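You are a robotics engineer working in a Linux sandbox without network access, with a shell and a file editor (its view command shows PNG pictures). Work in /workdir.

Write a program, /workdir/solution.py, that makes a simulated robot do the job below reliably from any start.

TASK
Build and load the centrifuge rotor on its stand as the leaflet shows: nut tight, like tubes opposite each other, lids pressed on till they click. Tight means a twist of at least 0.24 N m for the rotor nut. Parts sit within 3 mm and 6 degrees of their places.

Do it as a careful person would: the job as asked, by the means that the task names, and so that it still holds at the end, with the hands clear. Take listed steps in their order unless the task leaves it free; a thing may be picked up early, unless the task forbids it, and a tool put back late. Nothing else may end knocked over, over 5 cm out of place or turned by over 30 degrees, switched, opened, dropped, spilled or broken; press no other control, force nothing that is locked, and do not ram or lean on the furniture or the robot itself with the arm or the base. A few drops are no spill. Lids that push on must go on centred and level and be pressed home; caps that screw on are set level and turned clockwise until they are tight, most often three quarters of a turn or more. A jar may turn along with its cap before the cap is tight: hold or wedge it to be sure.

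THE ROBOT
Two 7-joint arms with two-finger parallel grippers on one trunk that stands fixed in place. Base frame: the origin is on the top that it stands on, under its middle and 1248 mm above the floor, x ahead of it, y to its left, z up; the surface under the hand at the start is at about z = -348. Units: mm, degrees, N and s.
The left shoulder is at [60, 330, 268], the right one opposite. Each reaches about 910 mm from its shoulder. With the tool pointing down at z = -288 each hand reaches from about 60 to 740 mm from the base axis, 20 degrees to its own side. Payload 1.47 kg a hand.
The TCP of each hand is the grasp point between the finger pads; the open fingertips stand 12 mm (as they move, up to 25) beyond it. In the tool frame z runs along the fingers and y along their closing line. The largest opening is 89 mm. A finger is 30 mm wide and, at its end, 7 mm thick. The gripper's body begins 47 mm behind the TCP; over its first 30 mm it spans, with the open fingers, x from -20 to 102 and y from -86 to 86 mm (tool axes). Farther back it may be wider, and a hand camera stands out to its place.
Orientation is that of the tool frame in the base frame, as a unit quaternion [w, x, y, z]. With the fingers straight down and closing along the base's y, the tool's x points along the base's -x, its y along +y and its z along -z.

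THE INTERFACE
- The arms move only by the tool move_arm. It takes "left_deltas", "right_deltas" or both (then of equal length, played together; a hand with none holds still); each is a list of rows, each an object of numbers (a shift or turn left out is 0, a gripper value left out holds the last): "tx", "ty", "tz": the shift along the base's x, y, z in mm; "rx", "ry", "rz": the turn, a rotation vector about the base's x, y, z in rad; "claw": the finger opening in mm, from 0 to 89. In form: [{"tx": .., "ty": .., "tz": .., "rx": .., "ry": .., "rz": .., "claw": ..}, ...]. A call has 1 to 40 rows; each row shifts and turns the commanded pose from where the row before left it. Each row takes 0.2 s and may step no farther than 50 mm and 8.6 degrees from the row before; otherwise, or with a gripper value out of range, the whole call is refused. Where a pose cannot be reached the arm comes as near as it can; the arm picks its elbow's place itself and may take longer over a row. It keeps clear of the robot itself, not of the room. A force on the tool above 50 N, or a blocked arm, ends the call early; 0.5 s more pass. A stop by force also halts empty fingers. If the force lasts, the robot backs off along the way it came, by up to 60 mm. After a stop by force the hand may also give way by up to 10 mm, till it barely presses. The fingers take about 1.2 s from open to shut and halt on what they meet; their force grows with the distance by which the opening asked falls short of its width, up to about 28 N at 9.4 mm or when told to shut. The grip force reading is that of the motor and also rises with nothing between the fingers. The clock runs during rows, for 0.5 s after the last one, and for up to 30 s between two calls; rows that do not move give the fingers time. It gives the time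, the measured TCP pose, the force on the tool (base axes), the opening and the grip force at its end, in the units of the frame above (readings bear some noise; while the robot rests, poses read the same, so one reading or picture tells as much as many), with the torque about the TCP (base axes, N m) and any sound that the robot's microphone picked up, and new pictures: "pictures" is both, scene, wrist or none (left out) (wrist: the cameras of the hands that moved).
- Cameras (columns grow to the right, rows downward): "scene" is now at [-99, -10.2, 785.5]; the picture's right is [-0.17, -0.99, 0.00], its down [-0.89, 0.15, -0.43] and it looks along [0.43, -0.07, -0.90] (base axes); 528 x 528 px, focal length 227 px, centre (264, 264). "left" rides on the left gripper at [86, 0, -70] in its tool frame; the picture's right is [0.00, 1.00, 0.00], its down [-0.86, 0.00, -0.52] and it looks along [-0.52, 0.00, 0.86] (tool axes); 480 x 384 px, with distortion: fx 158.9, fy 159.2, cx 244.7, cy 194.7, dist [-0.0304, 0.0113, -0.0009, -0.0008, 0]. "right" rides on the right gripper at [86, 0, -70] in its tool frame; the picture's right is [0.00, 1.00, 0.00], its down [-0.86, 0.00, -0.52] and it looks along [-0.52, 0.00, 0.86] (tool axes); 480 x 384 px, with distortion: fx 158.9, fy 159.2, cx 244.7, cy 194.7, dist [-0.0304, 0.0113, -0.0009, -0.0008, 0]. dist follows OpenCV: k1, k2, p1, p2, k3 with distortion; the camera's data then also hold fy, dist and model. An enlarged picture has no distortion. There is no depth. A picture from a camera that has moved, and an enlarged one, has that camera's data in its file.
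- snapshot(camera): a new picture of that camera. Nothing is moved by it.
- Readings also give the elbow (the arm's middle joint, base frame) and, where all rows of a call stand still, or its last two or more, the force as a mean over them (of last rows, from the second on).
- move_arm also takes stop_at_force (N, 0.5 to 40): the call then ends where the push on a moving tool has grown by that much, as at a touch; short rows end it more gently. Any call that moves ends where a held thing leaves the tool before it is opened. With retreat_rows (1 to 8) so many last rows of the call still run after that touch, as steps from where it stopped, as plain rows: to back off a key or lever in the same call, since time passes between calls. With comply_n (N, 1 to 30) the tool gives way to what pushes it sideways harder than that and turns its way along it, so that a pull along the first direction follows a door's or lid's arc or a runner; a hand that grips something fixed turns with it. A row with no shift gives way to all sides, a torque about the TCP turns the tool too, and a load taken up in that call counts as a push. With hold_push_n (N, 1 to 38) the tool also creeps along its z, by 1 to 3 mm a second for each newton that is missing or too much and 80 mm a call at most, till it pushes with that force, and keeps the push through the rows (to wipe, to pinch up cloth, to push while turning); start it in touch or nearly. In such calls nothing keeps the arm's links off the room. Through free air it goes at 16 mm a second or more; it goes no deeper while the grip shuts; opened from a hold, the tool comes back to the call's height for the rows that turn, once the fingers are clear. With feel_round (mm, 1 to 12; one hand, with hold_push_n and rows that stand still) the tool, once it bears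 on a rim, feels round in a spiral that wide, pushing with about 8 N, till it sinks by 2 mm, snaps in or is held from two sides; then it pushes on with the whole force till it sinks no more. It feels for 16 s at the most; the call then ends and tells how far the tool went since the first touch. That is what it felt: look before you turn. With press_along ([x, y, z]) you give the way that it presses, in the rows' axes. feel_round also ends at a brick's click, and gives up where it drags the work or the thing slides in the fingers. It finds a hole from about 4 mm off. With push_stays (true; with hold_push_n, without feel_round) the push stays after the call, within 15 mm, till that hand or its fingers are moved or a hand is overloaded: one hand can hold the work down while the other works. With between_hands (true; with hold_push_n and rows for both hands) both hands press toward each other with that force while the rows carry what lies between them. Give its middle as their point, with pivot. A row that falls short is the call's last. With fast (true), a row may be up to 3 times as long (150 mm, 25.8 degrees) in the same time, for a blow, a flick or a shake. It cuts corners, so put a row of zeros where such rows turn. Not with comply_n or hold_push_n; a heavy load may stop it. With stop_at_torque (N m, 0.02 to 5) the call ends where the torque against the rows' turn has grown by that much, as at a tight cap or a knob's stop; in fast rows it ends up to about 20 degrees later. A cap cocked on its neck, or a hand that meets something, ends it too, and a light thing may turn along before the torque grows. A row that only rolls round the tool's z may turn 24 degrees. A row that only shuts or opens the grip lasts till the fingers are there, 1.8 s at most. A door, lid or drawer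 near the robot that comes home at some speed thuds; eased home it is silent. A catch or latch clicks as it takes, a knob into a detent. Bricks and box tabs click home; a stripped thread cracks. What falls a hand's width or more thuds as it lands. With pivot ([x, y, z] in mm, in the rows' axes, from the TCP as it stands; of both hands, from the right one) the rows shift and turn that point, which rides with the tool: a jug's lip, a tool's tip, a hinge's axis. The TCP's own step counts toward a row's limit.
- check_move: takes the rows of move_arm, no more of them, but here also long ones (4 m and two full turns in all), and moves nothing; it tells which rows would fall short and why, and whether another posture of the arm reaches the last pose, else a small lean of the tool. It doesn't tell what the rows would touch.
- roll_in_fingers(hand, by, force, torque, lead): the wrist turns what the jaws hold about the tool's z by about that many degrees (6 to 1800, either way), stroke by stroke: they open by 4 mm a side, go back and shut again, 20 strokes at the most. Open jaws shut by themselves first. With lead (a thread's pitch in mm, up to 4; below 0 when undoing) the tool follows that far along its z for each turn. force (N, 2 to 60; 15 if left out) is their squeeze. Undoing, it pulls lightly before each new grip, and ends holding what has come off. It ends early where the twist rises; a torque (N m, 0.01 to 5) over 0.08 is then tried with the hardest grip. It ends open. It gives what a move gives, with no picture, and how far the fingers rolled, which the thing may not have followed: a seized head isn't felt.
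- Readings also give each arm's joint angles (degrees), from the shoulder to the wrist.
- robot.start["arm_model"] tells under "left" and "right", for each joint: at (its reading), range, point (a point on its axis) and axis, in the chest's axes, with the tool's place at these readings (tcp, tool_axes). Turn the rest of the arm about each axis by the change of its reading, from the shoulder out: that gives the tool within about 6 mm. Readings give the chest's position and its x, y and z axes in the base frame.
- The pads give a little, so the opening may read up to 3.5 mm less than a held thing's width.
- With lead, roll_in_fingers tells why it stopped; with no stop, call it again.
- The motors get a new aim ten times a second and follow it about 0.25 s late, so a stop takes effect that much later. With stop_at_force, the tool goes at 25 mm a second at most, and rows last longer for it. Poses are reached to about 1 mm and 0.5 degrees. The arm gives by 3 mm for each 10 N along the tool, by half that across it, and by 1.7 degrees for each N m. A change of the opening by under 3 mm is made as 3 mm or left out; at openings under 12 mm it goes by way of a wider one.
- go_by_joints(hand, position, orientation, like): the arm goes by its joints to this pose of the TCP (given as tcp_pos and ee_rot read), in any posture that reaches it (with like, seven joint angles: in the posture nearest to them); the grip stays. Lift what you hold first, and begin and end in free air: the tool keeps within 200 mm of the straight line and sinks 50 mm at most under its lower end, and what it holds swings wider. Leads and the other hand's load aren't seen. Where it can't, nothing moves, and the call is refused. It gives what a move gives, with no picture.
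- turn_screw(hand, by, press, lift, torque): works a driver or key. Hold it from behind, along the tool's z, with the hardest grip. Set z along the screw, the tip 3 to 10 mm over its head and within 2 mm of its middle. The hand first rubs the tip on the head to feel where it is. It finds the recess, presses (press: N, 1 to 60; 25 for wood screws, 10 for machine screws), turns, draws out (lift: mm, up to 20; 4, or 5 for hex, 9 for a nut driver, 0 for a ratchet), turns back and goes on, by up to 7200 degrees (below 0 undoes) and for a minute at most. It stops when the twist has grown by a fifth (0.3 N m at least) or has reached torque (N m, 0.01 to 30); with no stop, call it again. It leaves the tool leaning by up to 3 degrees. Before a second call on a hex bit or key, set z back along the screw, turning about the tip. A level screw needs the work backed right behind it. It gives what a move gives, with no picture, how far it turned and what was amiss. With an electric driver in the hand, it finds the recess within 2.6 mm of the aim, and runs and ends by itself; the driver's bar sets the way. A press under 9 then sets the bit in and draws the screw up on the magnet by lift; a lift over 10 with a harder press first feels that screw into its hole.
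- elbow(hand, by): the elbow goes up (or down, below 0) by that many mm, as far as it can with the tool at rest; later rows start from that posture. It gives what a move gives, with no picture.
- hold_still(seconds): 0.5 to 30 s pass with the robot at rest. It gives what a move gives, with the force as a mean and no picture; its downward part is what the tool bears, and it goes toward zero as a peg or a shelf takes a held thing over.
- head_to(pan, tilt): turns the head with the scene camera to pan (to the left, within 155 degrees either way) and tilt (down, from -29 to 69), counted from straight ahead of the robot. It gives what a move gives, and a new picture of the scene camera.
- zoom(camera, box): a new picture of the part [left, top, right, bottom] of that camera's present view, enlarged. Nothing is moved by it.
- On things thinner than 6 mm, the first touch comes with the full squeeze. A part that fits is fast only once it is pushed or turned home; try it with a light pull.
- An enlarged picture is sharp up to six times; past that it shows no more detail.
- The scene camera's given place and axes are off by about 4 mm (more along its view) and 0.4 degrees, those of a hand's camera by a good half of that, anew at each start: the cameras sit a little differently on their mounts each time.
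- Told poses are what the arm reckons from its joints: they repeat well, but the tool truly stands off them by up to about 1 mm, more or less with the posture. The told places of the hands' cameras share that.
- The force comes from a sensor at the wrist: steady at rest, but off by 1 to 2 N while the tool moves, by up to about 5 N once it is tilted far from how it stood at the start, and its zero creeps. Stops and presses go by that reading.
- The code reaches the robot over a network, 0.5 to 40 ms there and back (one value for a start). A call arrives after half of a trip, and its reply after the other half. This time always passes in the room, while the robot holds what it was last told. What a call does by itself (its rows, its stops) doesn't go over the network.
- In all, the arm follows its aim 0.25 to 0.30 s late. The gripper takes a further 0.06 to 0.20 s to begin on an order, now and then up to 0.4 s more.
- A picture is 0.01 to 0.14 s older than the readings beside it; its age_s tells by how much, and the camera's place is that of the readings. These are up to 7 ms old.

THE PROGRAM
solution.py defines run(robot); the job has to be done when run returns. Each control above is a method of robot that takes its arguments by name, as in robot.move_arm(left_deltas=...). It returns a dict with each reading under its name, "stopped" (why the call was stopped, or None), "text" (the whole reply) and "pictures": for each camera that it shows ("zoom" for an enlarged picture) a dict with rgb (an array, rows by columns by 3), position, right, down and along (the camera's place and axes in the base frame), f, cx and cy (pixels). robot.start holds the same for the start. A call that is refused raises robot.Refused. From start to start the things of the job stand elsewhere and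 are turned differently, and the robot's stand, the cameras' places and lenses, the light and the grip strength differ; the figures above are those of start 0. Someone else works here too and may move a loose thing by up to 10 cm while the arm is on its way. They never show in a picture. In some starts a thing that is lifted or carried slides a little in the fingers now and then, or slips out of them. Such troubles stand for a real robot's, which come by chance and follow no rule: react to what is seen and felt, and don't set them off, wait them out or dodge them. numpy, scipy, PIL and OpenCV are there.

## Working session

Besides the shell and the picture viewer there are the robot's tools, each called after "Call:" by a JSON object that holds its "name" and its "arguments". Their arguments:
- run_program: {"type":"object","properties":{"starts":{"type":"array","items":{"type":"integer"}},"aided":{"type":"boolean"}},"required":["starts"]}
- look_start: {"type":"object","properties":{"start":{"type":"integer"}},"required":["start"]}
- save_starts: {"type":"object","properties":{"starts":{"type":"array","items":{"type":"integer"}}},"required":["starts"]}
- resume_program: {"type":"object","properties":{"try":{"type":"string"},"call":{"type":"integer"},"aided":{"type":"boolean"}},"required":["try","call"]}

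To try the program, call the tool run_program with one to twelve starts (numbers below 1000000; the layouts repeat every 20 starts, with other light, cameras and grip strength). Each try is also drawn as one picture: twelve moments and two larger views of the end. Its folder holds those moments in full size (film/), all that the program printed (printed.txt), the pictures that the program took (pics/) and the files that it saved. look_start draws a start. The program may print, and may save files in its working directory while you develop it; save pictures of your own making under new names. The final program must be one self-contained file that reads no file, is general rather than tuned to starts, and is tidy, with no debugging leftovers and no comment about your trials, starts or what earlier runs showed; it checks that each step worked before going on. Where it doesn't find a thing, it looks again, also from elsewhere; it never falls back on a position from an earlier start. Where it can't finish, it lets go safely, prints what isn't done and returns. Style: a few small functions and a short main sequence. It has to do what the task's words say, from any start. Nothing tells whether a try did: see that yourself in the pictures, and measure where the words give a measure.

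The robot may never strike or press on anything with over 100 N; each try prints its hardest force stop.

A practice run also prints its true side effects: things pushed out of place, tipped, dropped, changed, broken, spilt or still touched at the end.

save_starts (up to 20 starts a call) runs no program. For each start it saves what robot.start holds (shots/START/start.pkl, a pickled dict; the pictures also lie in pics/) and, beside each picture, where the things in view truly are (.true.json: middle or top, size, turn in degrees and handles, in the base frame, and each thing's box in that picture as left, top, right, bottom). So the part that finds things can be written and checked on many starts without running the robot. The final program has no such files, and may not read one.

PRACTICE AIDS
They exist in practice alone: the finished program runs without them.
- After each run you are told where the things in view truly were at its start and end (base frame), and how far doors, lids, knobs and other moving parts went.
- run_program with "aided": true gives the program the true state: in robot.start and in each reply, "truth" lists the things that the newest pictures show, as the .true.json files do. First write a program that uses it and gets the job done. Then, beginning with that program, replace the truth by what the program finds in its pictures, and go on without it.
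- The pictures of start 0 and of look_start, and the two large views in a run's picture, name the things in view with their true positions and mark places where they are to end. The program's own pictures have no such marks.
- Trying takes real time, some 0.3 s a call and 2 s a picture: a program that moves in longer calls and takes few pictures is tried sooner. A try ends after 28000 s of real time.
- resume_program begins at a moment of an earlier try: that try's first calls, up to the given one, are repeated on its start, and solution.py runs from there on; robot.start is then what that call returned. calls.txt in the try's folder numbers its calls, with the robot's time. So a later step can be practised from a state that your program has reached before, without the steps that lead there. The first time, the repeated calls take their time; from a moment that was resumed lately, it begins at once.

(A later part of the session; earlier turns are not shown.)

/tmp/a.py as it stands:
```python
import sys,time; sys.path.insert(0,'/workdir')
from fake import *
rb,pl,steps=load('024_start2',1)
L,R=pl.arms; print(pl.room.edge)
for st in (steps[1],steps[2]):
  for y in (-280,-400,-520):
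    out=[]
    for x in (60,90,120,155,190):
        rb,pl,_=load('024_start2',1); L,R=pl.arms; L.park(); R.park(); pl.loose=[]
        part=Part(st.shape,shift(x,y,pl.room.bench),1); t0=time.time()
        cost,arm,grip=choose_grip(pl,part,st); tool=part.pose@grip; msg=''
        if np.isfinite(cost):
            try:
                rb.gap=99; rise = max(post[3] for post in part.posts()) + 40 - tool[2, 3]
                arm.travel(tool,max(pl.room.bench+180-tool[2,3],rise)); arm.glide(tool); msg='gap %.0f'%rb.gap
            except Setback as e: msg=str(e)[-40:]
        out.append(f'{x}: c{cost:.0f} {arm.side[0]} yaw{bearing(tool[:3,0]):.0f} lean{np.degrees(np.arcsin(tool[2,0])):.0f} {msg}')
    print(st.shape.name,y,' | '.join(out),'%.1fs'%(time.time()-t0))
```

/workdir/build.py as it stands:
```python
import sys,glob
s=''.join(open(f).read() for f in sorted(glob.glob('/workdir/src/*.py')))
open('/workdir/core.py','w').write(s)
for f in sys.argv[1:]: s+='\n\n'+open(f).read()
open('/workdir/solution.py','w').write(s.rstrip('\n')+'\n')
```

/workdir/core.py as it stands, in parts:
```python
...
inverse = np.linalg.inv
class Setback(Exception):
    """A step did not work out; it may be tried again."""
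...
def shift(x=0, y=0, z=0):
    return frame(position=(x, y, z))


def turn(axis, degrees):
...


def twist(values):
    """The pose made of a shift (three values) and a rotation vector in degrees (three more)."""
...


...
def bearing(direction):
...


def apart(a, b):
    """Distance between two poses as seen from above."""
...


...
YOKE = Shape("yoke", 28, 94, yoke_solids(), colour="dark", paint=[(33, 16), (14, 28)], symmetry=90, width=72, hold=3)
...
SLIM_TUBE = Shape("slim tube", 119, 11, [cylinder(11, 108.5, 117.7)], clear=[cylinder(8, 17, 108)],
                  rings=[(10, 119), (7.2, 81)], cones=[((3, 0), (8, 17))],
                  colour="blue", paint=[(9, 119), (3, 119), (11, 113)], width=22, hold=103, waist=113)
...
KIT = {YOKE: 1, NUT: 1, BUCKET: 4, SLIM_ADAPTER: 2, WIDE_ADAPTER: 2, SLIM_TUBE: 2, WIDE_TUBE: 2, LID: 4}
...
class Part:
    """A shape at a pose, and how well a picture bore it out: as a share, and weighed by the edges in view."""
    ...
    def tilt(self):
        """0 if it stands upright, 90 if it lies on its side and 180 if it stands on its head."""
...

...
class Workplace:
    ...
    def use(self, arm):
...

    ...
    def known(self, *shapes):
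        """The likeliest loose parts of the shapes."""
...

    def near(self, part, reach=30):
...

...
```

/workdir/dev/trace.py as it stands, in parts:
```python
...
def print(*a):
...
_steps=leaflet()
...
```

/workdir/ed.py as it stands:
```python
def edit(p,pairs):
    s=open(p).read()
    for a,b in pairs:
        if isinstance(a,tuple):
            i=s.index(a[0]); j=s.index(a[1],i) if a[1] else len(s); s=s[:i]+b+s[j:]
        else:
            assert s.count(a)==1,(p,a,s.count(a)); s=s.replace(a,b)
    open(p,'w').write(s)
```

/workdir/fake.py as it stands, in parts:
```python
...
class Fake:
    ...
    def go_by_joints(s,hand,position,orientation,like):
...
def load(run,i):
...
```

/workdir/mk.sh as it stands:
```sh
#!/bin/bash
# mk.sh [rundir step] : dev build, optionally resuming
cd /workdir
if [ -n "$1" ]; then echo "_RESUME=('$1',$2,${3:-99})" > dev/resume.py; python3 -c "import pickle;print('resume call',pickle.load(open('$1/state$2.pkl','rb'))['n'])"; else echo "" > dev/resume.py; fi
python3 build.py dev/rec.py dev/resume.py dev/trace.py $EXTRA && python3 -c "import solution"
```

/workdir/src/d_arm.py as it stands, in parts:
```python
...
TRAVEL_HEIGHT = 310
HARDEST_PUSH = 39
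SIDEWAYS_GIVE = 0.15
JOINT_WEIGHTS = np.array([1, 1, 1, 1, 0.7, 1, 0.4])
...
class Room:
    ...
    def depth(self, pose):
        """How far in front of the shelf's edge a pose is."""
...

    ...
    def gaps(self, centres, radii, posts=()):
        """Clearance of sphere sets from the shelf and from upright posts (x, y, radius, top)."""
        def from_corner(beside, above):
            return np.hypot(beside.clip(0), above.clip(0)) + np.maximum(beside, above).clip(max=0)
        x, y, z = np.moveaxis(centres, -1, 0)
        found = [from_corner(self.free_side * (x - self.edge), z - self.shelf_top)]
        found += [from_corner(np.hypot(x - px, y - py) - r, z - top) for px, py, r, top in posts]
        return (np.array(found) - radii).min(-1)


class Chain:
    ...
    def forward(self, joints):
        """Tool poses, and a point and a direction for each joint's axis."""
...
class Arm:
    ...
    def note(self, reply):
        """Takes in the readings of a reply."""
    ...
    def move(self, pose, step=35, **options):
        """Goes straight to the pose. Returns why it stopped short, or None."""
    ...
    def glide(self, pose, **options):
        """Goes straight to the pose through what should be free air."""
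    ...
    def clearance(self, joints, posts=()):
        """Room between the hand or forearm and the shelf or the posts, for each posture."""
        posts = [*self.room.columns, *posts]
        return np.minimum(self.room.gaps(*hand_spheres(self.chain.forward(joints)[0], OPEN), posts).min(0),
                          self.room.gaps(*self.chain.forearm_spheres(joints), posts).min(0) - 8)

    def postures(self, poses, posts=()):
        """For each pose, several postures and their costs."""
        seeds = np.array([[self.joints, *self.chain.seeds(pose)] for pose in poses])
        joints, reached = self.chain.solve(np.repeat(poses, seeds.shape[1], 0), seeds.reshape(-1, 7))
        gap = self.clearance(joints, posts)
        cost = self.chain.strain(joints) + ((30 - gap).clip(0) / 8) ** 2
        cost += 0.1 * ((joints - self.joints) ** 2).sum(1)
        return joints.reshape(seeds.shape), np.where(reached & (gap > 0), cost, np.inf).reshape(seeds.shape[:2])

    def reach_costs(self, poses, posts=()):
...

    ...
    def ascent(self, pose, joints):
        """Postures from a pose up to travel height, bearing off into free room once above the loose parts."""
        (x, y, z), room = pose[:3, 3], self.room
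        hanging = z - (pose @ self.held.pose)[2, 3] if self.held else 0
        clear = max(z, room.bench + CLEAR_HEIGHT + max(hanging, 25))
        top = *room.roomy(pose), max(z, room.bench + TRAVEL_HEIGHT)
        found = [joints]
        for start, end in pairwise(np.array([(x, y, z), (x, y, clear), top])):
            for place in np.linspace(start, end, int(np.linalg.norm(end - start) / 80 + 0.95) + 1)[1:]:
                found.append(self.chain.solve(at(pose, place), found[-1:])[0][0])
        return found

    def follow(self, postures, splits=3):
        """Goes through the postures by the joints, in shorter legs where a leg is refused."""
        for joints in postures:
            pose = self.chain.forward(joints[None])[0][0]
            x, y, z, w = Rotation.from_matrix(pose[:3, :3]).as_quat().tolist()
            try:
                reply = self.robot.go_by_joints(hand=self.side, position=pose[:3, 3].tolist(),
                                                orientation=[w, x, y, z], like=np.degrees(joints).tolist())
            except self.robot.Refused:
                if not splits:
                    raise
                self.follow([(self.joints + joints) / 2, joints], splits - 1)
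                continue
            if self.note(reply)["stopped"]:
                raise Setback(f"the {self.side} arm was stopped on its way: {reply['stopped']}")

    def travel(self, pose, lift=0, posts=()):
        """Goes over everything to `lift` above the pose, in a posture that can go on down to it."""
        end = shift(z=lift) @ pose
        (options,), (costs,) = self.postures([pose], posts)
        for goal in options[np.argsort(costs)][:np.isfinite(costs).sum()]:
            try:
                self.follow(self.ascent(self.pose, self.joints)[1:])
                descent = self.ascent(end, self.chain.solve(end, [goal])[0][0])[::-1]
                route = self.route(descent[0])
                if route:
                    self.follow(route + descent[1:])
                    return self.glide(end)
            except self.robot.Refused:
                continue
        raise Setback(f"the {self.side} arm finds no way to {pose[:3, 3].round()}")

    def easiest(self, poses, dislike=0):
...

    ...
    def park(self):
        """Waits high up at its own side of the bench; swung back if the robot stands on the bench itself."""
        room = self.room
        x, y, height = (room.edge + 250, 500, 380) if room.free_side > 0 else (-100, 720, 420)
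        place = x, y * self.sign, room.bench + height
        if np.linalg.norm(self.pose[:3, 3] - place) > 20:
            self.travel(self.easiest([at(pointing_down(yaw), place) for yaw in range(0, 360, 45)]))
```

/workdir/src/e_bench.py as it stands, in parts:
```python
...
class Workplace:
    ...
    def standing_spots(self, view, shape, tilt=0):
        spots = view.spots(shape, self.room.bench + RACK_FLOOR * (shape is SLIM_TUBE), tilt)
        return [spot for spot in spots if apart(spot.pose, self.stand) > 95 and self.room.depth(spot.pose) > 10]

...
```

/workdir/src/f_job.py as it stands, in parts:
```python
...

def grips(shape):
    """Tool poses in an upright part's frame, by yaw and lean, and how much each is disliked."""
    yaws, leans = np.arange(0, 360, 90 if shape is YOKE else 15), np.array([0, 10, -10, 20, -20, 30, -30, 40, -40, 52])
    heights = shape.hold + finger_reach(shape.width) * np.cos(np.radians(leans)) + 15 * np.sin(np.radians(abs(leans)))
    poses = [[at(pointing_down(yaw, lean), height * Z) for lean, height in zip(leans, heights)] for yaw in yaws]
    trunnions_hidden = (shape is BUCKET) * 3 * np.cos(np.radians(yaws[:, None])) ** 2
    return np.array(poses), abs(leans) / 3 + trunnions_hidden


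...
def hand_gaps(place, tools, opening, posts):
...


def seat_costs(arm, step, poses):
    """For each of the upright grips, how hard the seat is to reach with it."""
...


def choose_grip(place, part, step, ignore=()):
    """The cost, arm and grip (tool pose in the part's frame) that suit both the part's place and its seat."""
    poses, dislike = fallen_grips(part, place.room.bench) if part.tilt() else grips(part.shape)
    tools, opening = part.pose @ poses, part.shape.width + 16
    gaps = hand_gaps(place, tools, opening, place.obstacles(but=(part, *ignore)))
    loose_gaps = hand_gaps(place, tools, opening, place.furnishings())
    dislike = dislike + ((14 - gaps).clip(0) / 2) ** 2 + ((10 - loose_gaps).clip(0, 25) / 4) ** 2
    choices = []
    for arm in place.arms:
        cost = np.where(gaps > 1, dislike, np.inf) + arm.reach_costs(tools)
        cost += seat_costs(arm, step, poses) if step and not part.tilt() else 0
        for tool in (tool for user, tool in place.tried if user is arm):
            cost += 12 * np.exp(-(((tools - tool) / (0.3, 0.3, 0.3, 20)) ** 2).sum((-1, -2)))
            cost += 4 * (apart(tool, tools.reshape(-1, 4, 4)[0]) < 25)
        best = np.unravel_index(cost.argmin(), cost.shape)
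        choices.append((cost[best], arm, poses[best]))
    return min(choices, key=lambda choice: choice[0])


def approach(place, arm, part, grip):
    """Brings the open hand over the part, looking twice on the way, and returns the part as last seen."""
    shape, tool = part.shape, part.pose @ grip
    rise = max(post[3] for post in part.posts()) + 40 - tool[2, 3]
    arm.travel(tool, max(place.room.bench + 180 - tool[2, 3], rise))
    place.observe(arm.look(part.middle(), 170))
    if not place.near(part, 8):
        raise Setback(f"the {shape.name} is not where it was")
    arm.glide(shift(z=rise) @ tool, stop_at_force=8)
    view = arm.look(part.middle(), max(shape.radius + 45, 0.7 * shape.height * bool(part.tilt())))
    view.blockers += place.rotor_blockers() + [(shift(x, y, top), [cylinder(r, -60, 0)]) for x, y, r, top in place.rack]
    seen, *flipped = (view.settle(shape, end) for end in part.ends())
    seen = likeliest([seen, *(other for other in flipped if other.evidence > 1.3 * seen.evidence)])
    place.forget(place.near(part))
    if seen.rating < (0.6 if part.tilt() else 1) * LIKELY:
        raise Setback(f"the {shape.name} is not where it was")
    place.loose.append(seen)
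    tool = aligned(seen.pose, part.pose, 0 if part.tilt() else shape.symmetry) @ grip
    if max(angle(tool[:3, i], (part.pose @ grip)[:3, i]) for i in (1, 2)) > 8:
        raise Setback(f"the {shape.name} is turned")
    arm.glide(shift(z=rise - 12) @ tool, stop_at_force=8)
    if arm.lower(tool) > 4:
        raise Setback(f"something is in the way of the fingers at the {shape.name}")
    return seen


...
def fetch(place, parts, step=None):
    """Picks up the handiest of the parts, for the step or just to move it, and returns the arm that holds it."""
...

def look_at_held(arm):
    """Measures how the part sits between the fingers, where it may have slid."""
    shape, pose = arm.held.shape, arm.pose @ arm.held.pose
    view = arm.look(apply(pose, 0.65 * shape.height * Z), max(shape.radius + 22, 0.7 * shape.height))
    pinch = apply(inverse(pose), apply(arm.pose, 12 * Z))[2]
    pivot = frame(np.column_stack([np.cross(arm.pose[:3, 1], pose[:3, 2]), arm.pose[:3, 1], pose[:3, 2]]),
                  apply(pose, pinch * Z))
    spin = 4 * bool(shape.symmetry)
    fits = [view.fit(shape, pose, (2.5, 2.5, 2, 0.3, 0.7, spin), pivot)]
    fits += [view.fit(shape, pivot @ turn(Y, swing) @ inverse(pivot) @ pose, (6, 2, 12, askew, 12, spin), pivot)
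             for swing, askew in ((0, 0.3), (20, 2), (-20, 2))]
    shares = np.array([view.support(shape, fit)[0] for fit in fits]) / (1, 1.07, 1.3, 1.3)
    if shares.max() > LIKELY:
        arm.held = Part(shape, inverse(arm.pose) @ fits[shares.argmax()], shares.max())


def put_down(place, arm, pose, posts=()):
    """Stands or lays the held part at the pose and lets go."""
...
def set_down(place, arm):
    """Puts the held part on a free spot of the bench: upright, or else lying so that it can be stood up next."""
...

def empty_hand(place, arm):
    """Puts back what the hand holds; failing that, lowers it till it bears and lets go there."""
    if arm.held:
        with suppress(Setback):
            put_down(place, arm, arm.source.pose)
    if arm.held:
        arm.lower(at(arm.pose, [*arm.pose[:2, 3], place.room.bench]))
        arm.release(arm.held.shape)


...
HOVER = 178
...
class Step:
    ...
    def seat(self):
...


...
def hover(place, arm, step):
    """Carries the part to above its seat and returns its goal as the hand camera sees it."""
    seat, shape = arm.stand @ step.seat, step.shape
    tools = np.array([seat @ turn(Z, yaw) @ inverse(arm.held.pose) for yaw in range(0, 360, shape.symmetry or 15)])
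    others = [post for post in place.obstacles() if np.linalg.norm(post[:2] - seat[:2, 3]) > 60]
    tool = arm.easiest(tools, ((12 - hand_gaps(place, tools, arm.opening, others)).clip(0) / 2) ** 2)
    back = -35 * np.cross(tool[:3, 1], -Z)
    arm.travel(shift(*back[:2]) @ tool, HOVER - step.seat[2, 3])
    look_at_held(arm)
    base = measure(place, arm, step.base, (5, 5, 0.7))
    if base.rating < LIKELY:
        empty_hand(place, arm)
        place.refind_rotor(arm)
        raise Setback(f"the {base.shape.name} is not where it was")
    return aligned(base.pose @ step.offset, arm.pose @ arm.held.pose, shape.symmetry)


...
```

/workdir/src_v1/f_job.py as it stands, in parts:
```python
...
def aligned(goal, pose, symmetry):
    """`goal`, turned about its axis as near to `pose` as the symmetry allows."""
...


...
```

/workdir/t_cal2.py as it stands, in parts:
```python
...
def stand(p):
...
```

```bash
cd /workdir && export OMP_NUM_THREADS=1 OPENBLAS_NUM_THREADS=1 && python3 - <<'E'
from ed import edit
edit('src/d_arm.py',[
('(-100, 720, 420)','(-150, 900, 420)'),
('''        cost += 0.1 * ((joints - self.joints) ** 2).sum(1)
''','''        cost += 0.1 * ((joints - self.joints) ** 2).sum(1)
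        cost += 30 * (self.room.free_side < 0) * (joints[:, 5] < 0)
'''),
('''        """For each pose, several postures and their costs."""''','''        """For each pose, several postures and their costs. On the bench, a wrist bent backward is hard to get into."""'''),
(('    def follow(self','    def travel('),'''    def follow(self, postures, splits=2):
        """Goes through the postures by the joints; where a leg is refused, in shorter legs and at last straight."""
        for joints in postures:
            pose = self.chain.forward(joints[None])[0][0]
            x, y, z, w = Rotation.from_matrix(pose[:3, :3]).as_quat().tolist()
            try:
                reply = self.robot.go_by_joints(hand=self.side, position=pose[:3, 3].tolist(),
                                                orientation=[w, x, y, z], like=np.degrees(joints).tolist())
            except self.robot.Refused:
                if splits:
                    self.follow([(self.joints + joints) / 2, joints], splits - 1)
                elif self.move(pose) or np.linalg.norm(self.pose[:3, 3] - pose[:3, 3]) > 8:
                    raise
                continue
            if self.note(reply)["stopped"]:
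                raise Setback(f"the {self.side} arm was stopped on its way: {reply['stopped']}")

'''),
])
edit('src/f_job.py',[
(('    tool = arm.easiest(tools, ((12','    look_at_held(arm)\n    base'),'''    backed = np.array([shift(*(35 * np.cross(tool[:3, 1], Z))) @ tool for tool in tools])
    cramped = ((12 - hand_gaps(place, tools, arm.opening, others)).clip(0) / 2) ** 2
    arm.travel(arm.easiest(backed, cramped + arm.reach_costs(tools)), HOVER - step.seat[2, 3])
'''),
])
E
python3 build.py; cat > t_sim.py <<'E'
"""offline: whole motion sequence from a saved state with a kinematic fake robot"""
import sys,time
from fake import *
class Done(Exception): pass
def nolook(arm): raise Done
core.look_at_held=nolook
for run in sys.argv[1:]:
    rb,pl,steps=load(run,0); t0=time.time()
    for i,step in enumerate(steps):
        sh=step.shape
        for attempt in range(4):
            cost,arm,grip,part=min([(*choose_grip(pl,part,step),part) for part in pl.known(sh)],key=lambda c:c[0]); rb.gap=99; n0=rb.n; msg=''; tool=part.pose@grip; q=q2=0
            pl.tried.append((arm,tool))
            try:
                pl.use(arm); arm.travel(tool,180-grip[2,3]); arm.glide(tool); q=np.degrees(arm.joints); arm.held=Part(sh,inverse(grip)); rb.st[arm.side+'_width']=sh.width; rb.st['text']=''; arm.glide(shift(z=70)@arm.pose)
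                try: hover(pl,arm,step)
                except Done: pass
                t=aligned(arm.stand@step.seat,arm.pose@arm.held.pose,sh.symmetry)@grip; arm.glide(shift(z=HOVER-step.seat[2,3])@t); arm.glide(t); q2=np.degrees(arm.joints); arm.glide(arm.pose@shift(z=-45))
            except Setback as e: msg=str(e)
            arm.held=None
            if msg or cost>8 or rb.gap<15 or len(sys.argv)==2: print(f'  {sh.name} {part.pose[:2,3]} {arm.side} cost {cost:.1f} yaw {bearing(tool[:3,0]):.0f} lean {np.degrees(np.arcsin(tool[2,0])):.0f} gap {rb.gap:.0f} legs {rb.n-n0} {q} {q2} {msg}')
            if not msg: break
        pl.loose.remove(part); pl.built.append(step)
    print(run,'legs',rb.n,'cpu %.0f'%(time.time()-t0))
    if len(sys.argv)==2:
        for a in pl.arms: a.park(); print(np.degrees(a.joints))
E
python3 t_sim.py 024_start21
```

```text
  yoke [257. 210.] right cost 1.5 yaw 180 lean 0 gap 99 legs 0 0 0 the left arm finds no way to [-150.  900.  419.]
  yoke [257. 210.] right cost 5.6 yaw 90 lean 0 gap 99 legs 0 0 0 the left arm finds no way to [-150.  900.  419.]
  yoke [257. 210.] left cost 6.3 yaw -0 lean -10 gap 99 legs 0 0 0 the right arm finds no way to [-150. -900.  419.]
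  yoke [257. 210.] right cost 10.6 yaw -0 lean 0 gap 99 legs 0 0 0 the left arm finds no way to [-150.  900.  419.]
  nut [350. 481.] left cost 1.2 yaw -45 lean 0 gap 99 legs 0 0 0 the right arm finds no way to [-150. -900.  419.]
  nut [350. 481.] left cost 5.2 yaw -15 lean 0 gap 99 legs 0 0 0 the right arm finds no way to [-150. -900.  419.]
  nut [350. 481.] left cost 9.5 yaw -105 lean 0 gap 99 legs 0 0 0 the right arm finds no way to [-150. -900.  419.]
  nut [350. 481.] left cost 13.5 yaw 30 lean 0 gap 99 legs 0 0 0 the right arm finds no way to [-150. -900.  419.]
  bucket [372. 365.] left cost 1.2 yaw -100 lean 0 gap 99 legs 0 0 0 the right arm finds no way to [-150. -900.  419.]
  bucket [372. 365.] left cost 6.1 yaw -130 lean 0 gap 99 legs 0 0 0 the right arm finds no way to [-150. -900.  419.]
  bucket [248. 407.] left cost 7.8 yaw -115 lean 10 gap 99 legs 0 0 0 the right arm finds no way to [-150. -900.  419.]
  bucket [248. 407.] right cost 8.6 yaw 95 lean 20 gap 99 legs 0 0 0 the left arm finds no way to [-150.  900.  419.]
  bucket [372. 365.] right cost 10.2 yaw 110 lean 20 gap 99 legs 0 0 0 the left arm finds no way to [-150.  900.  419.]
  bucket [161. 467.] left cost 13.0 yaw 102 lean -20 gap 99 legs 0 0 0 the right arm finds no way to [-150. -900.  419.]
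  bucket [372. 365.] right cost 15.5 yaw -160 lean -20 gap 99 legs 0 0 0 the left arm finds no way to [-150.  900.  419.]
  bucket [372. 365.] left cost 17.4 yaw 35 lean 10 gap 99 legs 0 0 0 the right arm finds no way to [-150. -900.  419.]
  bucket [161. 467.] left cost 13.8 yaw -123 lean 20 gap 99 legs 0 0 0 the right arm finds no way to [-150. -900.  419.]
  bucket [161. 467.] left cost 17.9 yaw 57 lean -20 gap 99 legs 0 0 0 the right arm finds no way to [-150. -900.  419.]
  bucket [161. 467.] right cost 19.8 yaw 117 lean 30 gap 99 legs 0 0 0 the left arm finds no way to [-150.  900.  419.]
  bucket [161. 467.] left cost 22.5 yaw 27 lean -20 gap 99 legs 0 0 0 the right arm finds no way to [-150. -900.  419.]Traceback (most recent call last):
  File "/workdir/t_sim.py", line 12, in <module>
    cost,arm,grip,part=min([(*choose_grip(pl,part,step),part) for part in pl.known(sh)],key=lambda c:c[0]); rb.gap=99; n0=rb.n; msg=''; tool=part.pose@grip; q=q2=0
                       ~~~^^^^^^^^^^^^^^^^^^^^^^^^^^^^^^^^^^^^^^^^^^^^^^^^^^^^^^^^^^^^^^^^^^^^^^^^^^^^^^^^
ValueError: min() iterable argument is empty
```

```bash
cd /workdir && export OMP_NUM_THREADS=1 OPENBLAS_NUM_THREADS=1 && sed -i 's/(-150, 900, 420)/(-130, 850, 340)/' src/d_arm.py && python3 build.py && python3 t_sim.py 024_start21 | cut -c1-170
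```

```text
  yoke [257. 210.] right cost 1.5 yaw 180 lean 0 gap 42 legs 19 [  65.   36.    5.  103.   -5.   41. -107.] [ 69. -10.  -0. 151.  -0.  39. -28.] 
  nut [350. 481.] left cost 1.7 yaw 0 lean 0 gap 38 legs 21 [-50.  -1.  22. 158.   1.  22. -28.] [ 62. -15.   7. 148.   3.  47. -16.] 
  bucket [372. 365.] left cost 0.6 yaw 80 lean 0 gap 39 legs 11 [ -3. -17.  -3. 159.  -2.  38.  75.] [ 57.  -9.   2. 144.   0.  44. -25.] 
  bucket [248. 407.] left cost 9.7 yaw -25 lean -20 gap 11 legs 14 [  3. -30. -15. 165. -21.  63. -21.] [117.  -8. -44. 140.  11.  59.  43.] 
  bucket [161. 467.] left cost 8.6 yaw 57 lean -20 gap 47 legs 15 [-39. -34. -18. 167.  -9.  66.  11.] [ 47. -20.   6. 154.  23.  59.  46.] Traceback (most recent call last):
  File "/workdir/t_sim.py", line 12, in <module>
    cost,arm,grip,part=min([(*choose_grip(pl,part,step),part) for part in pl.known(sh)],key=lambda c:c[0]); rb.gap=99; n0=rb.n; msg=''; tool=part.pose@grip; q=q2=0
                       ~~~^^^^^^^^^^^^^^^^^^^^^^^^^^^^^^^^^^^^^^^^^^^^^^^^^^^^^^^^^^^^^^^^^^^^^^^^^^^^^^^^
ValueError: min() iterable argument is empty
```

```bash
cd /workdir && export OMP_NUM_THREADS=1 OPENBLAS_NUM_THREADS=1 && python3 - <<'E'
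s=open('t_sim.py').read()
s=s.replace("t0=time.time()\n","""t0=time.time()
    import os
    for k in range(1,18):
        if os.path.exists(f'runs/{run}/state{k}.pkl'):
            for n,p,r in pickle.load(open(f'runs/{run}/state{k}.pkl','rb'))['loose']:
                q=Part({x.name:x for x in KIT}[n],p,r)
                if not pl.near(q) and len(pl.known(q.shape))<KIT[q.shape] and not q.tilt(): pl.loose.append(q)
""",1).replace("        for attempt in","        if not pl.known(sh): print('no',sh.name); pl.built.append(step); continue\n        for attempt in")
open('t_sim.py','w').write(s)
E
python3 t_sim.py 024_start1 | cut -c1-170
```

```text
  yoke [257. 210.] right cost 2.0 yaw 0 lean 0 gap 22 legs 21 [ 63.  37.   8. 103.  -7.  41.  75.] [ 96. -12. -28. 151.  -9.  40.  69.] 
  nut [348. 480.] left cost 1.7 yaw 0 lean 0 gap 38 legs 23 [-49.  -1.  22. 159.   1.  22. -28.] [ 62. -15.   7. 148.   2.  47. -16.] 
  bucket [370. 366.] left cost 0.6 yaw 80 lean 0 gap 39 legs 12 [ -3. -18.  -4. 159.  -2.  39.  75.] [ 57.  -9.   1. 145.   0.  44. -25.] 
  bucket [248. 407.] left cost 9.7 yaw -25 lean -20 gap 11 legs 14 [  3. -30. -14. 165. -20.  63. -21.] [117.  -8. -44. 140.  11.  59.  44.] 
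  bucket [161. 466.] left cost 8.6 yaw 55 lean -20 gap 32 legs 15 [-38. -35. -17. 167.  -9.  67.   9.] [ 47. -20.   6. 154.  23.  59.  46.] 
  bucket [112. 225.] right cost 10.2 yaw 166 lean 0 gap 5 legs 22 [ 52.  31.  38. 105. -24.  52. -66.] [ 54. -27.   8. 161.   5.  47.  36.] 
  slim adapter [ 124. -230.] left cost 7.8 yaw -75 lean 0 gap 11 legs 22 [ 59.  28.  28. 103. -16.  53.  19.] [ 61. -11.  -3. 143.  -1.  47.   6.] 
  slim adapter [ 458. -285.] left cost 41.2 yaw 180 lean -20 gap 11 legs 15 [  61.   55.    1.   58.  -21.   60. -109.] [ 95.  -8. -23. 139.  13.  63.  42.] 
  wide adapter [ 238. -337.] left cost 0.5 yaw -60 lean 0 gap 30 legs 14 [79. 53. -7. 57.  6. 70. 13.] [ 63. -31.   3. 160.   2.  51.  41.] 
  wide adapter [ 368. -330.] right cost 1.7 yaw -15 lean 0 gap 31 legs 19 [-15. -21.  16. 159.   9.  42.   8.] [ 55. -30.   8. 159.   5.  51.  21.] 
  slim tube [ 388. -405.] right cost 0.3 yaw -45 lean 0 gap 35 legs 11 [ -2. -18. -12. 152.  -5.  46.  36.] [ 63. -11.  -4. 139.  -1.  52.   8.] 
  slim tube [ 275. -406.] right cost 4.0 yaw -15 lean -10 gap 3 legs 14 [ -7. -35. -12. 162.  -8.  63.   3.] [ 88. -20. -12. 146.   5.  59.  52.] 
  wide tube [ 299. -493.] right cost 0.7 yaw -60 lean 0 gap 22 legs 14 [-26. -27.  -9. 161.  -6.  46.  30.] [ 62.  -5.  11. 134.   1.  51. -24.] 
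  wide tube [ 218. -488.] right cost 2.5 yaw 15 lean 0 gap 22 legs 11 [  9. -72. -55. 168. -53.  80. -17.] [ 60. -32.   2. 157.   1.  54.  -6.] 
  lid [ 314. -194.] right cost 0.5 yaw 30 lean 0 gap 64 legs 10 [ 27. -13.   1. 166.   0.  27.  -2.] [ 56. -10.   4. 139.   1.  51.  -8.] 
  lid [ 226. -158.] right cost 6.3 yaw -30 lean -10 gap 4 legs 12 [ 31. -22.  11. 171.  24.  36.  52.] [ 89. -28. -14. 155.   3.  48. 112.] 
  lid [ 208. -244.] left cost 2.2 yaw -90 lean 0 gap 38 legs 22 [ 69.  36.   7.  97.  -6.  47. -11.] [ 65. -33.   1. 158.   1.  55.  -3.] 
  lid [ 139. -149.] left cost 0.7 yaw -90 lean 0 gap -5 legs 13 [ 42.  24.  39. 124. -24.  39.   8.] [ 65.  -4.   7. 133.   1.  51. -12.] 
024_start1 legs 284 cpu 42
[-104.   16.   -8.   78.    2.   86.   24.]
[-104.   16.   -8.   79.    2.   86.   69.]
```

```bash
cd /workdir && for s in 1 21; do grep -h 'approach\|fetch\|finds no way' runs/024_start$s/log.txt | python3 -c "
import sys,re,numpy as np
from core import *
for l in sys.stdin:
    m=re.match(r'#(\d+) approach \( (\w+) <([a-z ]+) \[(.*?)\].*?> \[(.*?)\]',l)
    if m:
        P=twist(np.array(m[4].split(),float)); T=P@twist(np.array(m[5].split(),float)); d=min(np.hypot(P[0,3]-60,P[1,3]-s) for s in (330,-330))
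        show=d<200
        if show: print(m[1],m[2],m[3],P[:2,3].round(),'yaw %.0f lean %.0f'%(bearing(T[:3,0]),np.degrees(np.arcsin(T[2,0]))),end=' ')
    if ' fetch ' in l and show: print(l[l.rindex('q['):].strip())
"; done; grep -c refused runs/024_start*/log.txt
```

```text
423 left bucket [161. 466.] yaw 55 lean -20 q[-51. -42.  -2. 160.  -1.  82.   2.]
501 right bucket [112. 225.] yaw -29 lean -20 q[ 78.  16.   1. 109.  25.  51.  93.]
569 right slim adapter [ 124. -230.] yaw 60 lean -20 q[ 56. -57.   2. 164.   1.  92.  -3.]
819 right wide adapter [ 238. -338.] yaw 0 lean -10 q[ -6. -53.   4. 163.   2.  80.  -4.]
1279 left lid [ 139. -149.] yaw -135 lean -10 q[ 38.  22.  50. 114. -28.  61. -32.]
411 left bucket [161. 467.] yaw 57 lean -20 q[-52. -42.  -2. 160.  -1.  82.   1.]
490 right bucket [112. 225.] yaw -29 lean -20 q[ 78.  16.   1. 110.  24.  51.  93.]
559 right slim adapter [ 124. -229.] yaw 60 lean -20 q[ 56. -57.   2. 165.   1.  92.  -3.]
runs/024_start0/log.txt:1
runs/024_start1/log.txt:205
runs/024_start12/log.txt:1
runs/024_start14/log.txt:1
runs/024_start16/log.txt:2
runs/024_start2/log.txt:0
runs/024_start21/log.txt:218
runs/024_start26/log.txt:2
runs/024_start3/log.txt:5
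runs/024_start39/log.txt:3
runs/024_start7/log.txt:0
runs/024_start9/log.txt:2
```

```bash
cd /workdir && export OMP_NUM_THREADS=1 OPENBLAS_NUM_THREADS=1 && python3 - <<'E'
from ed import edit
edit('src/d_arm.py',[
('''        """Room between the hand or forearm and the shelf or the posts, for each posture."""
        posts = [*self.room.columns, *posts]
''','''        """Room between the hand or forearm and the shelf, the other arm or the posts, for each posture."""
        posts = [*self.room.columns, (60, -330 * self.sign, 115, 480), *posts]
'''),
])
E
python3 build.py; python3 t_sim.py 024_start1 | cut -c1-170
```

```text
  yoke [257. 210.] right cost 2.0 yaw 0 lean 0 gap 22 legs 21 [ 63.  37.   8. 103.  -7.  41.  75.] [ 96. -12. -28. 151.  -9.  40.  69.] 
  nut [348. 480.] left cost 1.7 yaw 0 lean 0 gap 38 legs 23 [-49.  -1.  22. 159.   1.  22. -28.] [ 62. -15.   7. 148.   2.  47. -16.] 
  bucket [370. 366.] left cost 0.6 yaw 80 lean 0 gap 39 legs 12 [ -3. -18.  -4. 159.  -2.  39.  75.] [ 57.  -9.   1. 145.   0.  44. -25.] 
  bucket [248. 407.] left cost 9.7 yaw -25 lean -20 gap 11 legs 14 [  3. -30. -14. 165. -20.  63. -21.] [117.  -8. -44. 140.  11.  59.  44.] 
  bucket [161. 466.] left cost 8.6 yaw 55 lean -20 gap 32 legs 15 [-38. -35. -17. 167.  -9.  67.   9.] [ 47. -20.   6. 154.  23.  59.  46.] 
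  bucket [112. 225.] left cost 12.0 yaw -44 lean -30 gap 38 legs 10 [ 52. -35.   2. 170.   6.  75.   6.] [ 52.  13.   8. 119.  23.  69.  40.] 
  slim adapter [ 124. -230.] right cost 12.7 yaw 45 lean -30 gap 40 legs 20 [ 37. -38.  16. 168.  11.  80.  -3.] [ 58.  15.   3. 111.  -3.  84.  -4.] 
  slim adapter [ 458. -285.] right cost 42.5 yaw 180 lean -20 gap 12 legs 16 [  47.  -14.  -45.  156.  -37.   17. -145.] [ 74. -23.  -5. 155.  24.  49.  76.] 
  wide adapter [ 368. -330.] right cost 0.6 yaw -45 lean 0 gap 25 legs 11 [ 10. -21. -11. 159.  -6.  42.  49.] [ 68.  -3.   5. 136.   0.  48. -24.] 
  wide adapter [ 238. -337.] right cost 6.1 yaw -0 lean -10 gap 25 legs 11 [  4. -47.  -6. 173.  -5.  64.   2.] [ 60. -21.   2. 150.   0.  60.  -4.] 
  slim tube [ 388. -405.] right cost 0.3 yaw -45 lean 0 gap 35 legs 11 [ -2. -18. -12. 152.  -5.  46.  36.] [ 63. -11.  -4. 139.  -1.  52.   8.] 
  slim tube [ 275. -406.] right cost 4.0 yaw -15 lean -10 gap 3 legs 14 [ -7. -35. -12. 162.  -8.  63.   3.] [ 88. -20. -12. 146.   5.  59.  52.] 
  wide tube [ 299. -493.] right cost 0.7 yaw -60 lean 0 gap 22 legs 14 [-26. -27.  -9. 161.  -6.  46.  30.] [ 62.  -5.  11. 134.   1.  51. -24.] 
  wide tube [ 218. -488.] right cost 2.5 yaw 15 lean 0 gap 22 legs 11 [  9. -72. -55. 168. -53.  80. -17.] [ 60. -32.   2. 157.   1.  54.  -6.] 
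  lid [ 314. -194.] right cost 0.5 yaw 30 lean 0 gap 64 legs 10 [ 27. -13.   1. 166.   0.  27.  -2.] [ 56. -10.   4. 139.   1.  51.  -8.] 
  lid [ 226. -158.] right cost 6.3 yaw -30 lean -10 gap 4 legs 12 [ 31. -22.  11. 171.  24.  36.  52.] [ 89. -28. -14. 155.   3.  48. 112.] 
  lid [ 139. -149.] left cost 6.8 yaw -165 lean 0 gap -5 legs 23 [ 38.  26.  43. 124. -28.  40. -65.] [ 55. -33.  11. 158.   7.  55. -54.] 
  lid [ 208. -244.] left cost 7.9 yaw 15 lean -20 gap 28 legs 11 [73. 37. -5. 95. 29. 54. 66.] [ 70.   9.  -3. 115.  10.  74.  24.] 
024_start1 legs 259 cpu 41
[-104.   16.   -8.   78.    2.   86.   24.]
[-104.   16.   -8.   79.    2.   86.   69.]
```

```bash
cd /workdir && export OMP_NUM_THREADS=1 OPENBLAS_NUM_THREADS=1 && python3 - <<'E'
from ed import edit
edit('src/d_arm.py',[
('''        """Clearance of sphere sets from the shelf and from upright posts (x, y, radius, top)."""
''','''        """Clearance of sphere sets from the shelf and from upright posts (x, y, radius, top).

        The first 100 mm under the shelf count as free, but only just.
        """
'''),
('''        found = [from_corner(self.free_side * (x - self.edge), z - self.shelf_top)]
''','''        depth = self.free_side * (x - self.edge)
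        under = np.minimum(self.shelf_top - 40 - z, radii + TIGHT * (1 + (depth - radii) / 100))
        found = [np.maximum(from_corner(depth, z - self.shelf_top), under)]
'''),
('HARDEST_PUSH = 39\n','TIGHT = 5\nHARDEST_PUSH = 39\n'),
('''((30 - gap).clip(0) / 8) ** 2
''','''((30 - gap).clip(0) / 8) ** 2 + 25 * (gap < TIGHT + 0.5)
'''),
('''        """Postures from a pose up to travel height, bearing off into free room once above the loose parts."""
''','''        """Postures from a pose out from under the shelf, up above the loose parts and on into free room."""
'''),
('''        found = [joints]
        for start, end in pairwise(np.array([(x, y, z), (x, y, clear), top])):''','''        out, found = x + room.free_side * max(30 - room.depth(pose), 0), [joints]
        for start, end in pairwise(np.array([(x, y, z), (out, y, z), (out, y, clear), top])):'''),
])
edit('src/e_bench.py',[('self.room.depth(spot.pose) > 10]','self.room.depth(spot.pose) > -60]')])
edit('src/f_job.py',[
(('def empty_hand','        with suppress(Setback):\n            put_down(place, arm, arm.source'),'''def empty_hand(place, arm):
    """Puts the held part on a free spot or back where it was; failing that, lowers it till it bears and lets go."""
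    if arm.held and arm.held.shape not in (YOKE, SLIM_TUBE):
        with suppress(Setback):
            set_down(place, arm)
    if arm.held:
''')])
E
python3 build.py; python3 /tmp/a.py; python3 t_sim.py 024_start1 024_start16 024_start39 024_start14| cut -c1-170
```

```text
129.67072425863108
nut -280 60: cinf l yaw0 lean0  | 90: cinf l yaw0 lean0  | 120: c89 r yaw45 lean-30 gap -10 | 155: c58 r yaw-0 lean-30 gap 8 | 190: c48 r yaw-15 lean-20 gap 31 1.2s
nut -400 60: cinf l yaw0 lean0  | 90: c51 r yaw-45 lean-30 gap -29 | 120: c47 r yaw-30 lean-20 gap -12 | 155: c31 r yaw-0 lean-30 gap 8 | 190: c9 r yaw-30 lean-10 gap 17 1.2s
nut -520 60: c59 r yaw-180 lean52 gap -12 | 90: c48 r yaw-15 lean-20 gap -32 | 120: c45 r yaw-30 lean-20 gap -12 | 155: c18 r yaw-0 lean-30 gap 8 | 190: c8 r yaw-0 lean-20 gap 32 1.2s
bucket -280 60: cinf l yaw0 lean0  | 90: cinf l yaw0 lean0  | 120: c90 r yaw45 lean-30 gap -10 | 155: c61 r yaw-0 lean-30 gap 8 | 190: c51 r yaw30 lean-10 gap 17 1.1s
bucket -400 60: cinf l yaw0 lean0  | 90: c57 r yaw-45 lean-40 gap -13 | 120: c50 r yaw-45 lean-30 gap -10 | 155: c28 r yaw-0 lean-40 gap 8 | 190: c11 r yaw-0 lean-20 gap 32 1.1s
bucket -520 60: c62 r yaw-180 lean52 gap -12 | 90: c54 r yaw-150 lean30 gap -17 | 120: c48 r yaw-15 lean-20 gap -12 | 155: c21 r yaw-0 lean-30 gap 8 | 190: c10 r yaw-30 lean-10 gap 17 1.2s
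  bucket [248. 407.] left cost 9.7 yaw -25 lean -20 gap 11 legs 14 [  3. -30. -14. 165. -20.  63. -21.] [117.  -8. -44. 140.  11.  59.  44.] 
  bucket [161. 466.] left cost 8.6 yaw 55 lean -20 gap 32 legs 15 [-38. -35. -17. 167.  -9.  67.   9.] [ 47. -20.   6. 154.  23.  59.  46.] 
  bucket [112. 225.] left cost 12.0 yaw -44 lean -30 gap 38 legs 10 [ 52. -35.   2. 170.   6.  75.   6.] [ 52.  13.   8. 119.  23.  69.  40.] 
  slim adapter [ 124. -230.] right cost 12.7 yaw 45 lean -30 gap 40 legs 20 [ 37. -38.  16. 168.  11.  80.  -3.] [ 58.  15.   3. 111.  -3.  84.  -4.] 
  slim adapter [ 458. -285.] right cost 42.5 yaw 180 lean -20 gap 12 legs 16 [  47.  -14.  -45.  156.  -37.   17. -145.] [ 74. -23.  -5. 155.  24.  49.  76.] 
  slim tube [ 275. -406.] right cost 4.0 yaw -15 lean -10 gap 3 legs 14 [ -7. -35. -12. 162.  -8.  63.   3.] [ 88. -20. -12. 146.   5.  59.  52.] 
  lid [ 226. -158.] right cost 6.3 yaw -30 lean -10 gap 4 legs 12 [ 31. -22.  11. 171.  24.  36.  52.] [ 89. -28. -14. 155.   3.  48. 112.] 
  lid [ 139. -149.] left cost 6.8 yaw -165 lean 0 gap -5 legs 23 [ 38.  26.  43. 124. -28.  40. -65.] [ 55. -33.  11. 158.   7.  55. -54.] 
024_start1 legs 259 cpu 40
  bucket [ 205. -255.] right cost 29.0 yaw 125 lean 30 gap 7 legs 18 [-18.  76.  -4. 136. -73. -22. -78.] [  4.  72.  16. 124. -34. -25. -48.] 
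  wide adapter [195. 338.] left cost 14.3 yaw -15 lean -30 gap 29 legs 12 [ 11.  63.  -4. 146.   1.   1.  -8.] [49. 74. -0. 73.  2. 63.  1.] 
024_start16 legs 223 cpu 38
  wide adapter [262. 393.] left cost 16.2 yaw 45 lean 0 gap 6 legs 17 [ -49.   64.   13.  134. -147.   21.  150.] [ 17.  67.  15.  96. -37.  23.  68.] 
  lid [378.  85.] left cost 10.4 yaw -135 lean -20 gap 54 legs 12 [ 63.  77. -21. 109. -48.  -1. -30.] [ 37.  68.  -0.  82. -18.  47. -28.] 
024_start39 legs 205 cpu 40
  slim adapter [189. 333.] left cost 35.9 yaw -15 lean -30 gap 26 legs 11 [ 11.  63.  -3. 147.  -0.   0.  -5.] [ 44.  61.   3. 105.  -4.  44.   4.] 
024_start14 legs 210 cpu 38
```

```bash
cd /workdir && export OMP_NUM_THREADS=1 OPENBLAS_NUM_THREADS=1 && python3 - <<'E'
from ed import edit
edit('src/f_job.py',[
('''        cost += seat_costs(arm, step, poses) if step and not part.tilt() else 0
''','''        if place.room.depth(part.pose) < 40:
            cost += arm.reach_costs(shift(z=place.room.bench + LOOK_HEIGHT - tools[..., 2, 3].min()) @ tools)
        if step and not part.tilt():
            cost += seat_costs(arm, step, poses)
'''),
('place.room.bench + 180 - tool[2, 3]','place.room.bench + LOOK_HEIGHT - tool[2, 3]'),
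('''def grips(shape):''','''LOOK_HEIGHT = 180


def grips(shape):'''),
])
E
python3 build.py; python3 /tmp/a.py; cat > dev/under.py <<'E'
_grips=grips; _comp=complete
def complete(place,step):
    global grips
    i=_steps.index(step)
    if i in _UNDER:
        depth,y=_UNDER[i]
        def grips(shape):
            p,d=_grips(shape); d=d+np.zeros(p.shape[:2]); d[:,:8]=np.inf; d[:,9:]=np.inf; return p,d
        arm=fetch(place,place.known(step.shape)); grips=_grips
        g=inverse(arm.held.pose); pose=shift(place.room.edge+depth,y,place.room.bench)@turn(Z,-bearing(g[:3,0]))
        put_down(place,arm,pose); place.loose.pop(); arm.park(); print('#0 placed',i)
    return _comp(place,step)
_UNDER={1:(-25,-450),2:(-10,-480)}
E
EXTRA=dev/under.py ./mk.sh runs/024_start7 1 6
```

```text
129.67072425863108
nut -280 60: cinf l yaw0 lean0  | 90: cinf l yaw0 lean0  | 120: c127 r yaw30 lean-40 gap 3 | 155: c65 r yaw-0 lean-30 gap 8 | 190: c48 r yaw-15 lean-20 gap 31 1.1s
nut -400 60: cinf l yaw0 lean0  | 90: cinf l yaw0 lean0  | 120: c88 r yaw-30 lean-40 gap 3 | 155: c38 r yaw-0 lean-30 gap 8 | 190: c9 r yaw-30 lean-10 gap 17 1.1s
nut -520 60: cinf l yaw0 lean0  | 90: cinf l yaw0 lean0  | 120: c86 r yaw-0 lean-40 gap 4 | 155: c26 r yaw-0 lean-30 gap 8 | 190: c8 r yaw-0 lean-20 gap 32 1.2s
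bucket -280 60: cinf l yaw0 lean0  | 90: cinf l yaw0 lean0  | 120: c130 r yaw30 lean-40 gap 3 | 155: c68 r yaw-0 lean-30 gap 8 | 190: c51 r yaw30 lean-10 gap 17 1.0s
bucket -400 60: cinf l yaw0 lean0  | 90: cinf l yaw0 lean0  | 120: c91 r yaw-30 lean-40 gap 3 | 155: c35 r yaw-0 lean-40 gap 8 | 190: c11 r yaw-0 lean-20 gap 32 1.1s
bucket -520 60: cinf l yaw0 lean0  | 90: cinf l yaw0 lean0  | 120: c90 r yaw-0 lean-40 gap 4 | 155: c29 r yaw-0 lean-30 gap 8 | 190: c10 r yaw-30 lean-10 gap 17 1.1s
resume call 166
```

```bash
cd /workdir && python3 - <<'E'
s=open('dev/under.py').read()
s=s.replace("if i in _UNDER:","if i in _UNDER and apart(place.stand,shift(486,-35))<10:").replace("(-25,-450)","(-12,-450)").replace("(-10,-480)","(0,-480)")
open('dev/under.py','w').write(s)
s=open('dev/rec.py').read()
s=s.replace("            s.n+=1;","            if s.n>1600: raise RuntimeError('dev cap')\n            s.n+=1;")
open('dev/rec.py','w').write(s)
E
EXTRA=dev/under.py ./mk.sh
```

```text
(no output)
```

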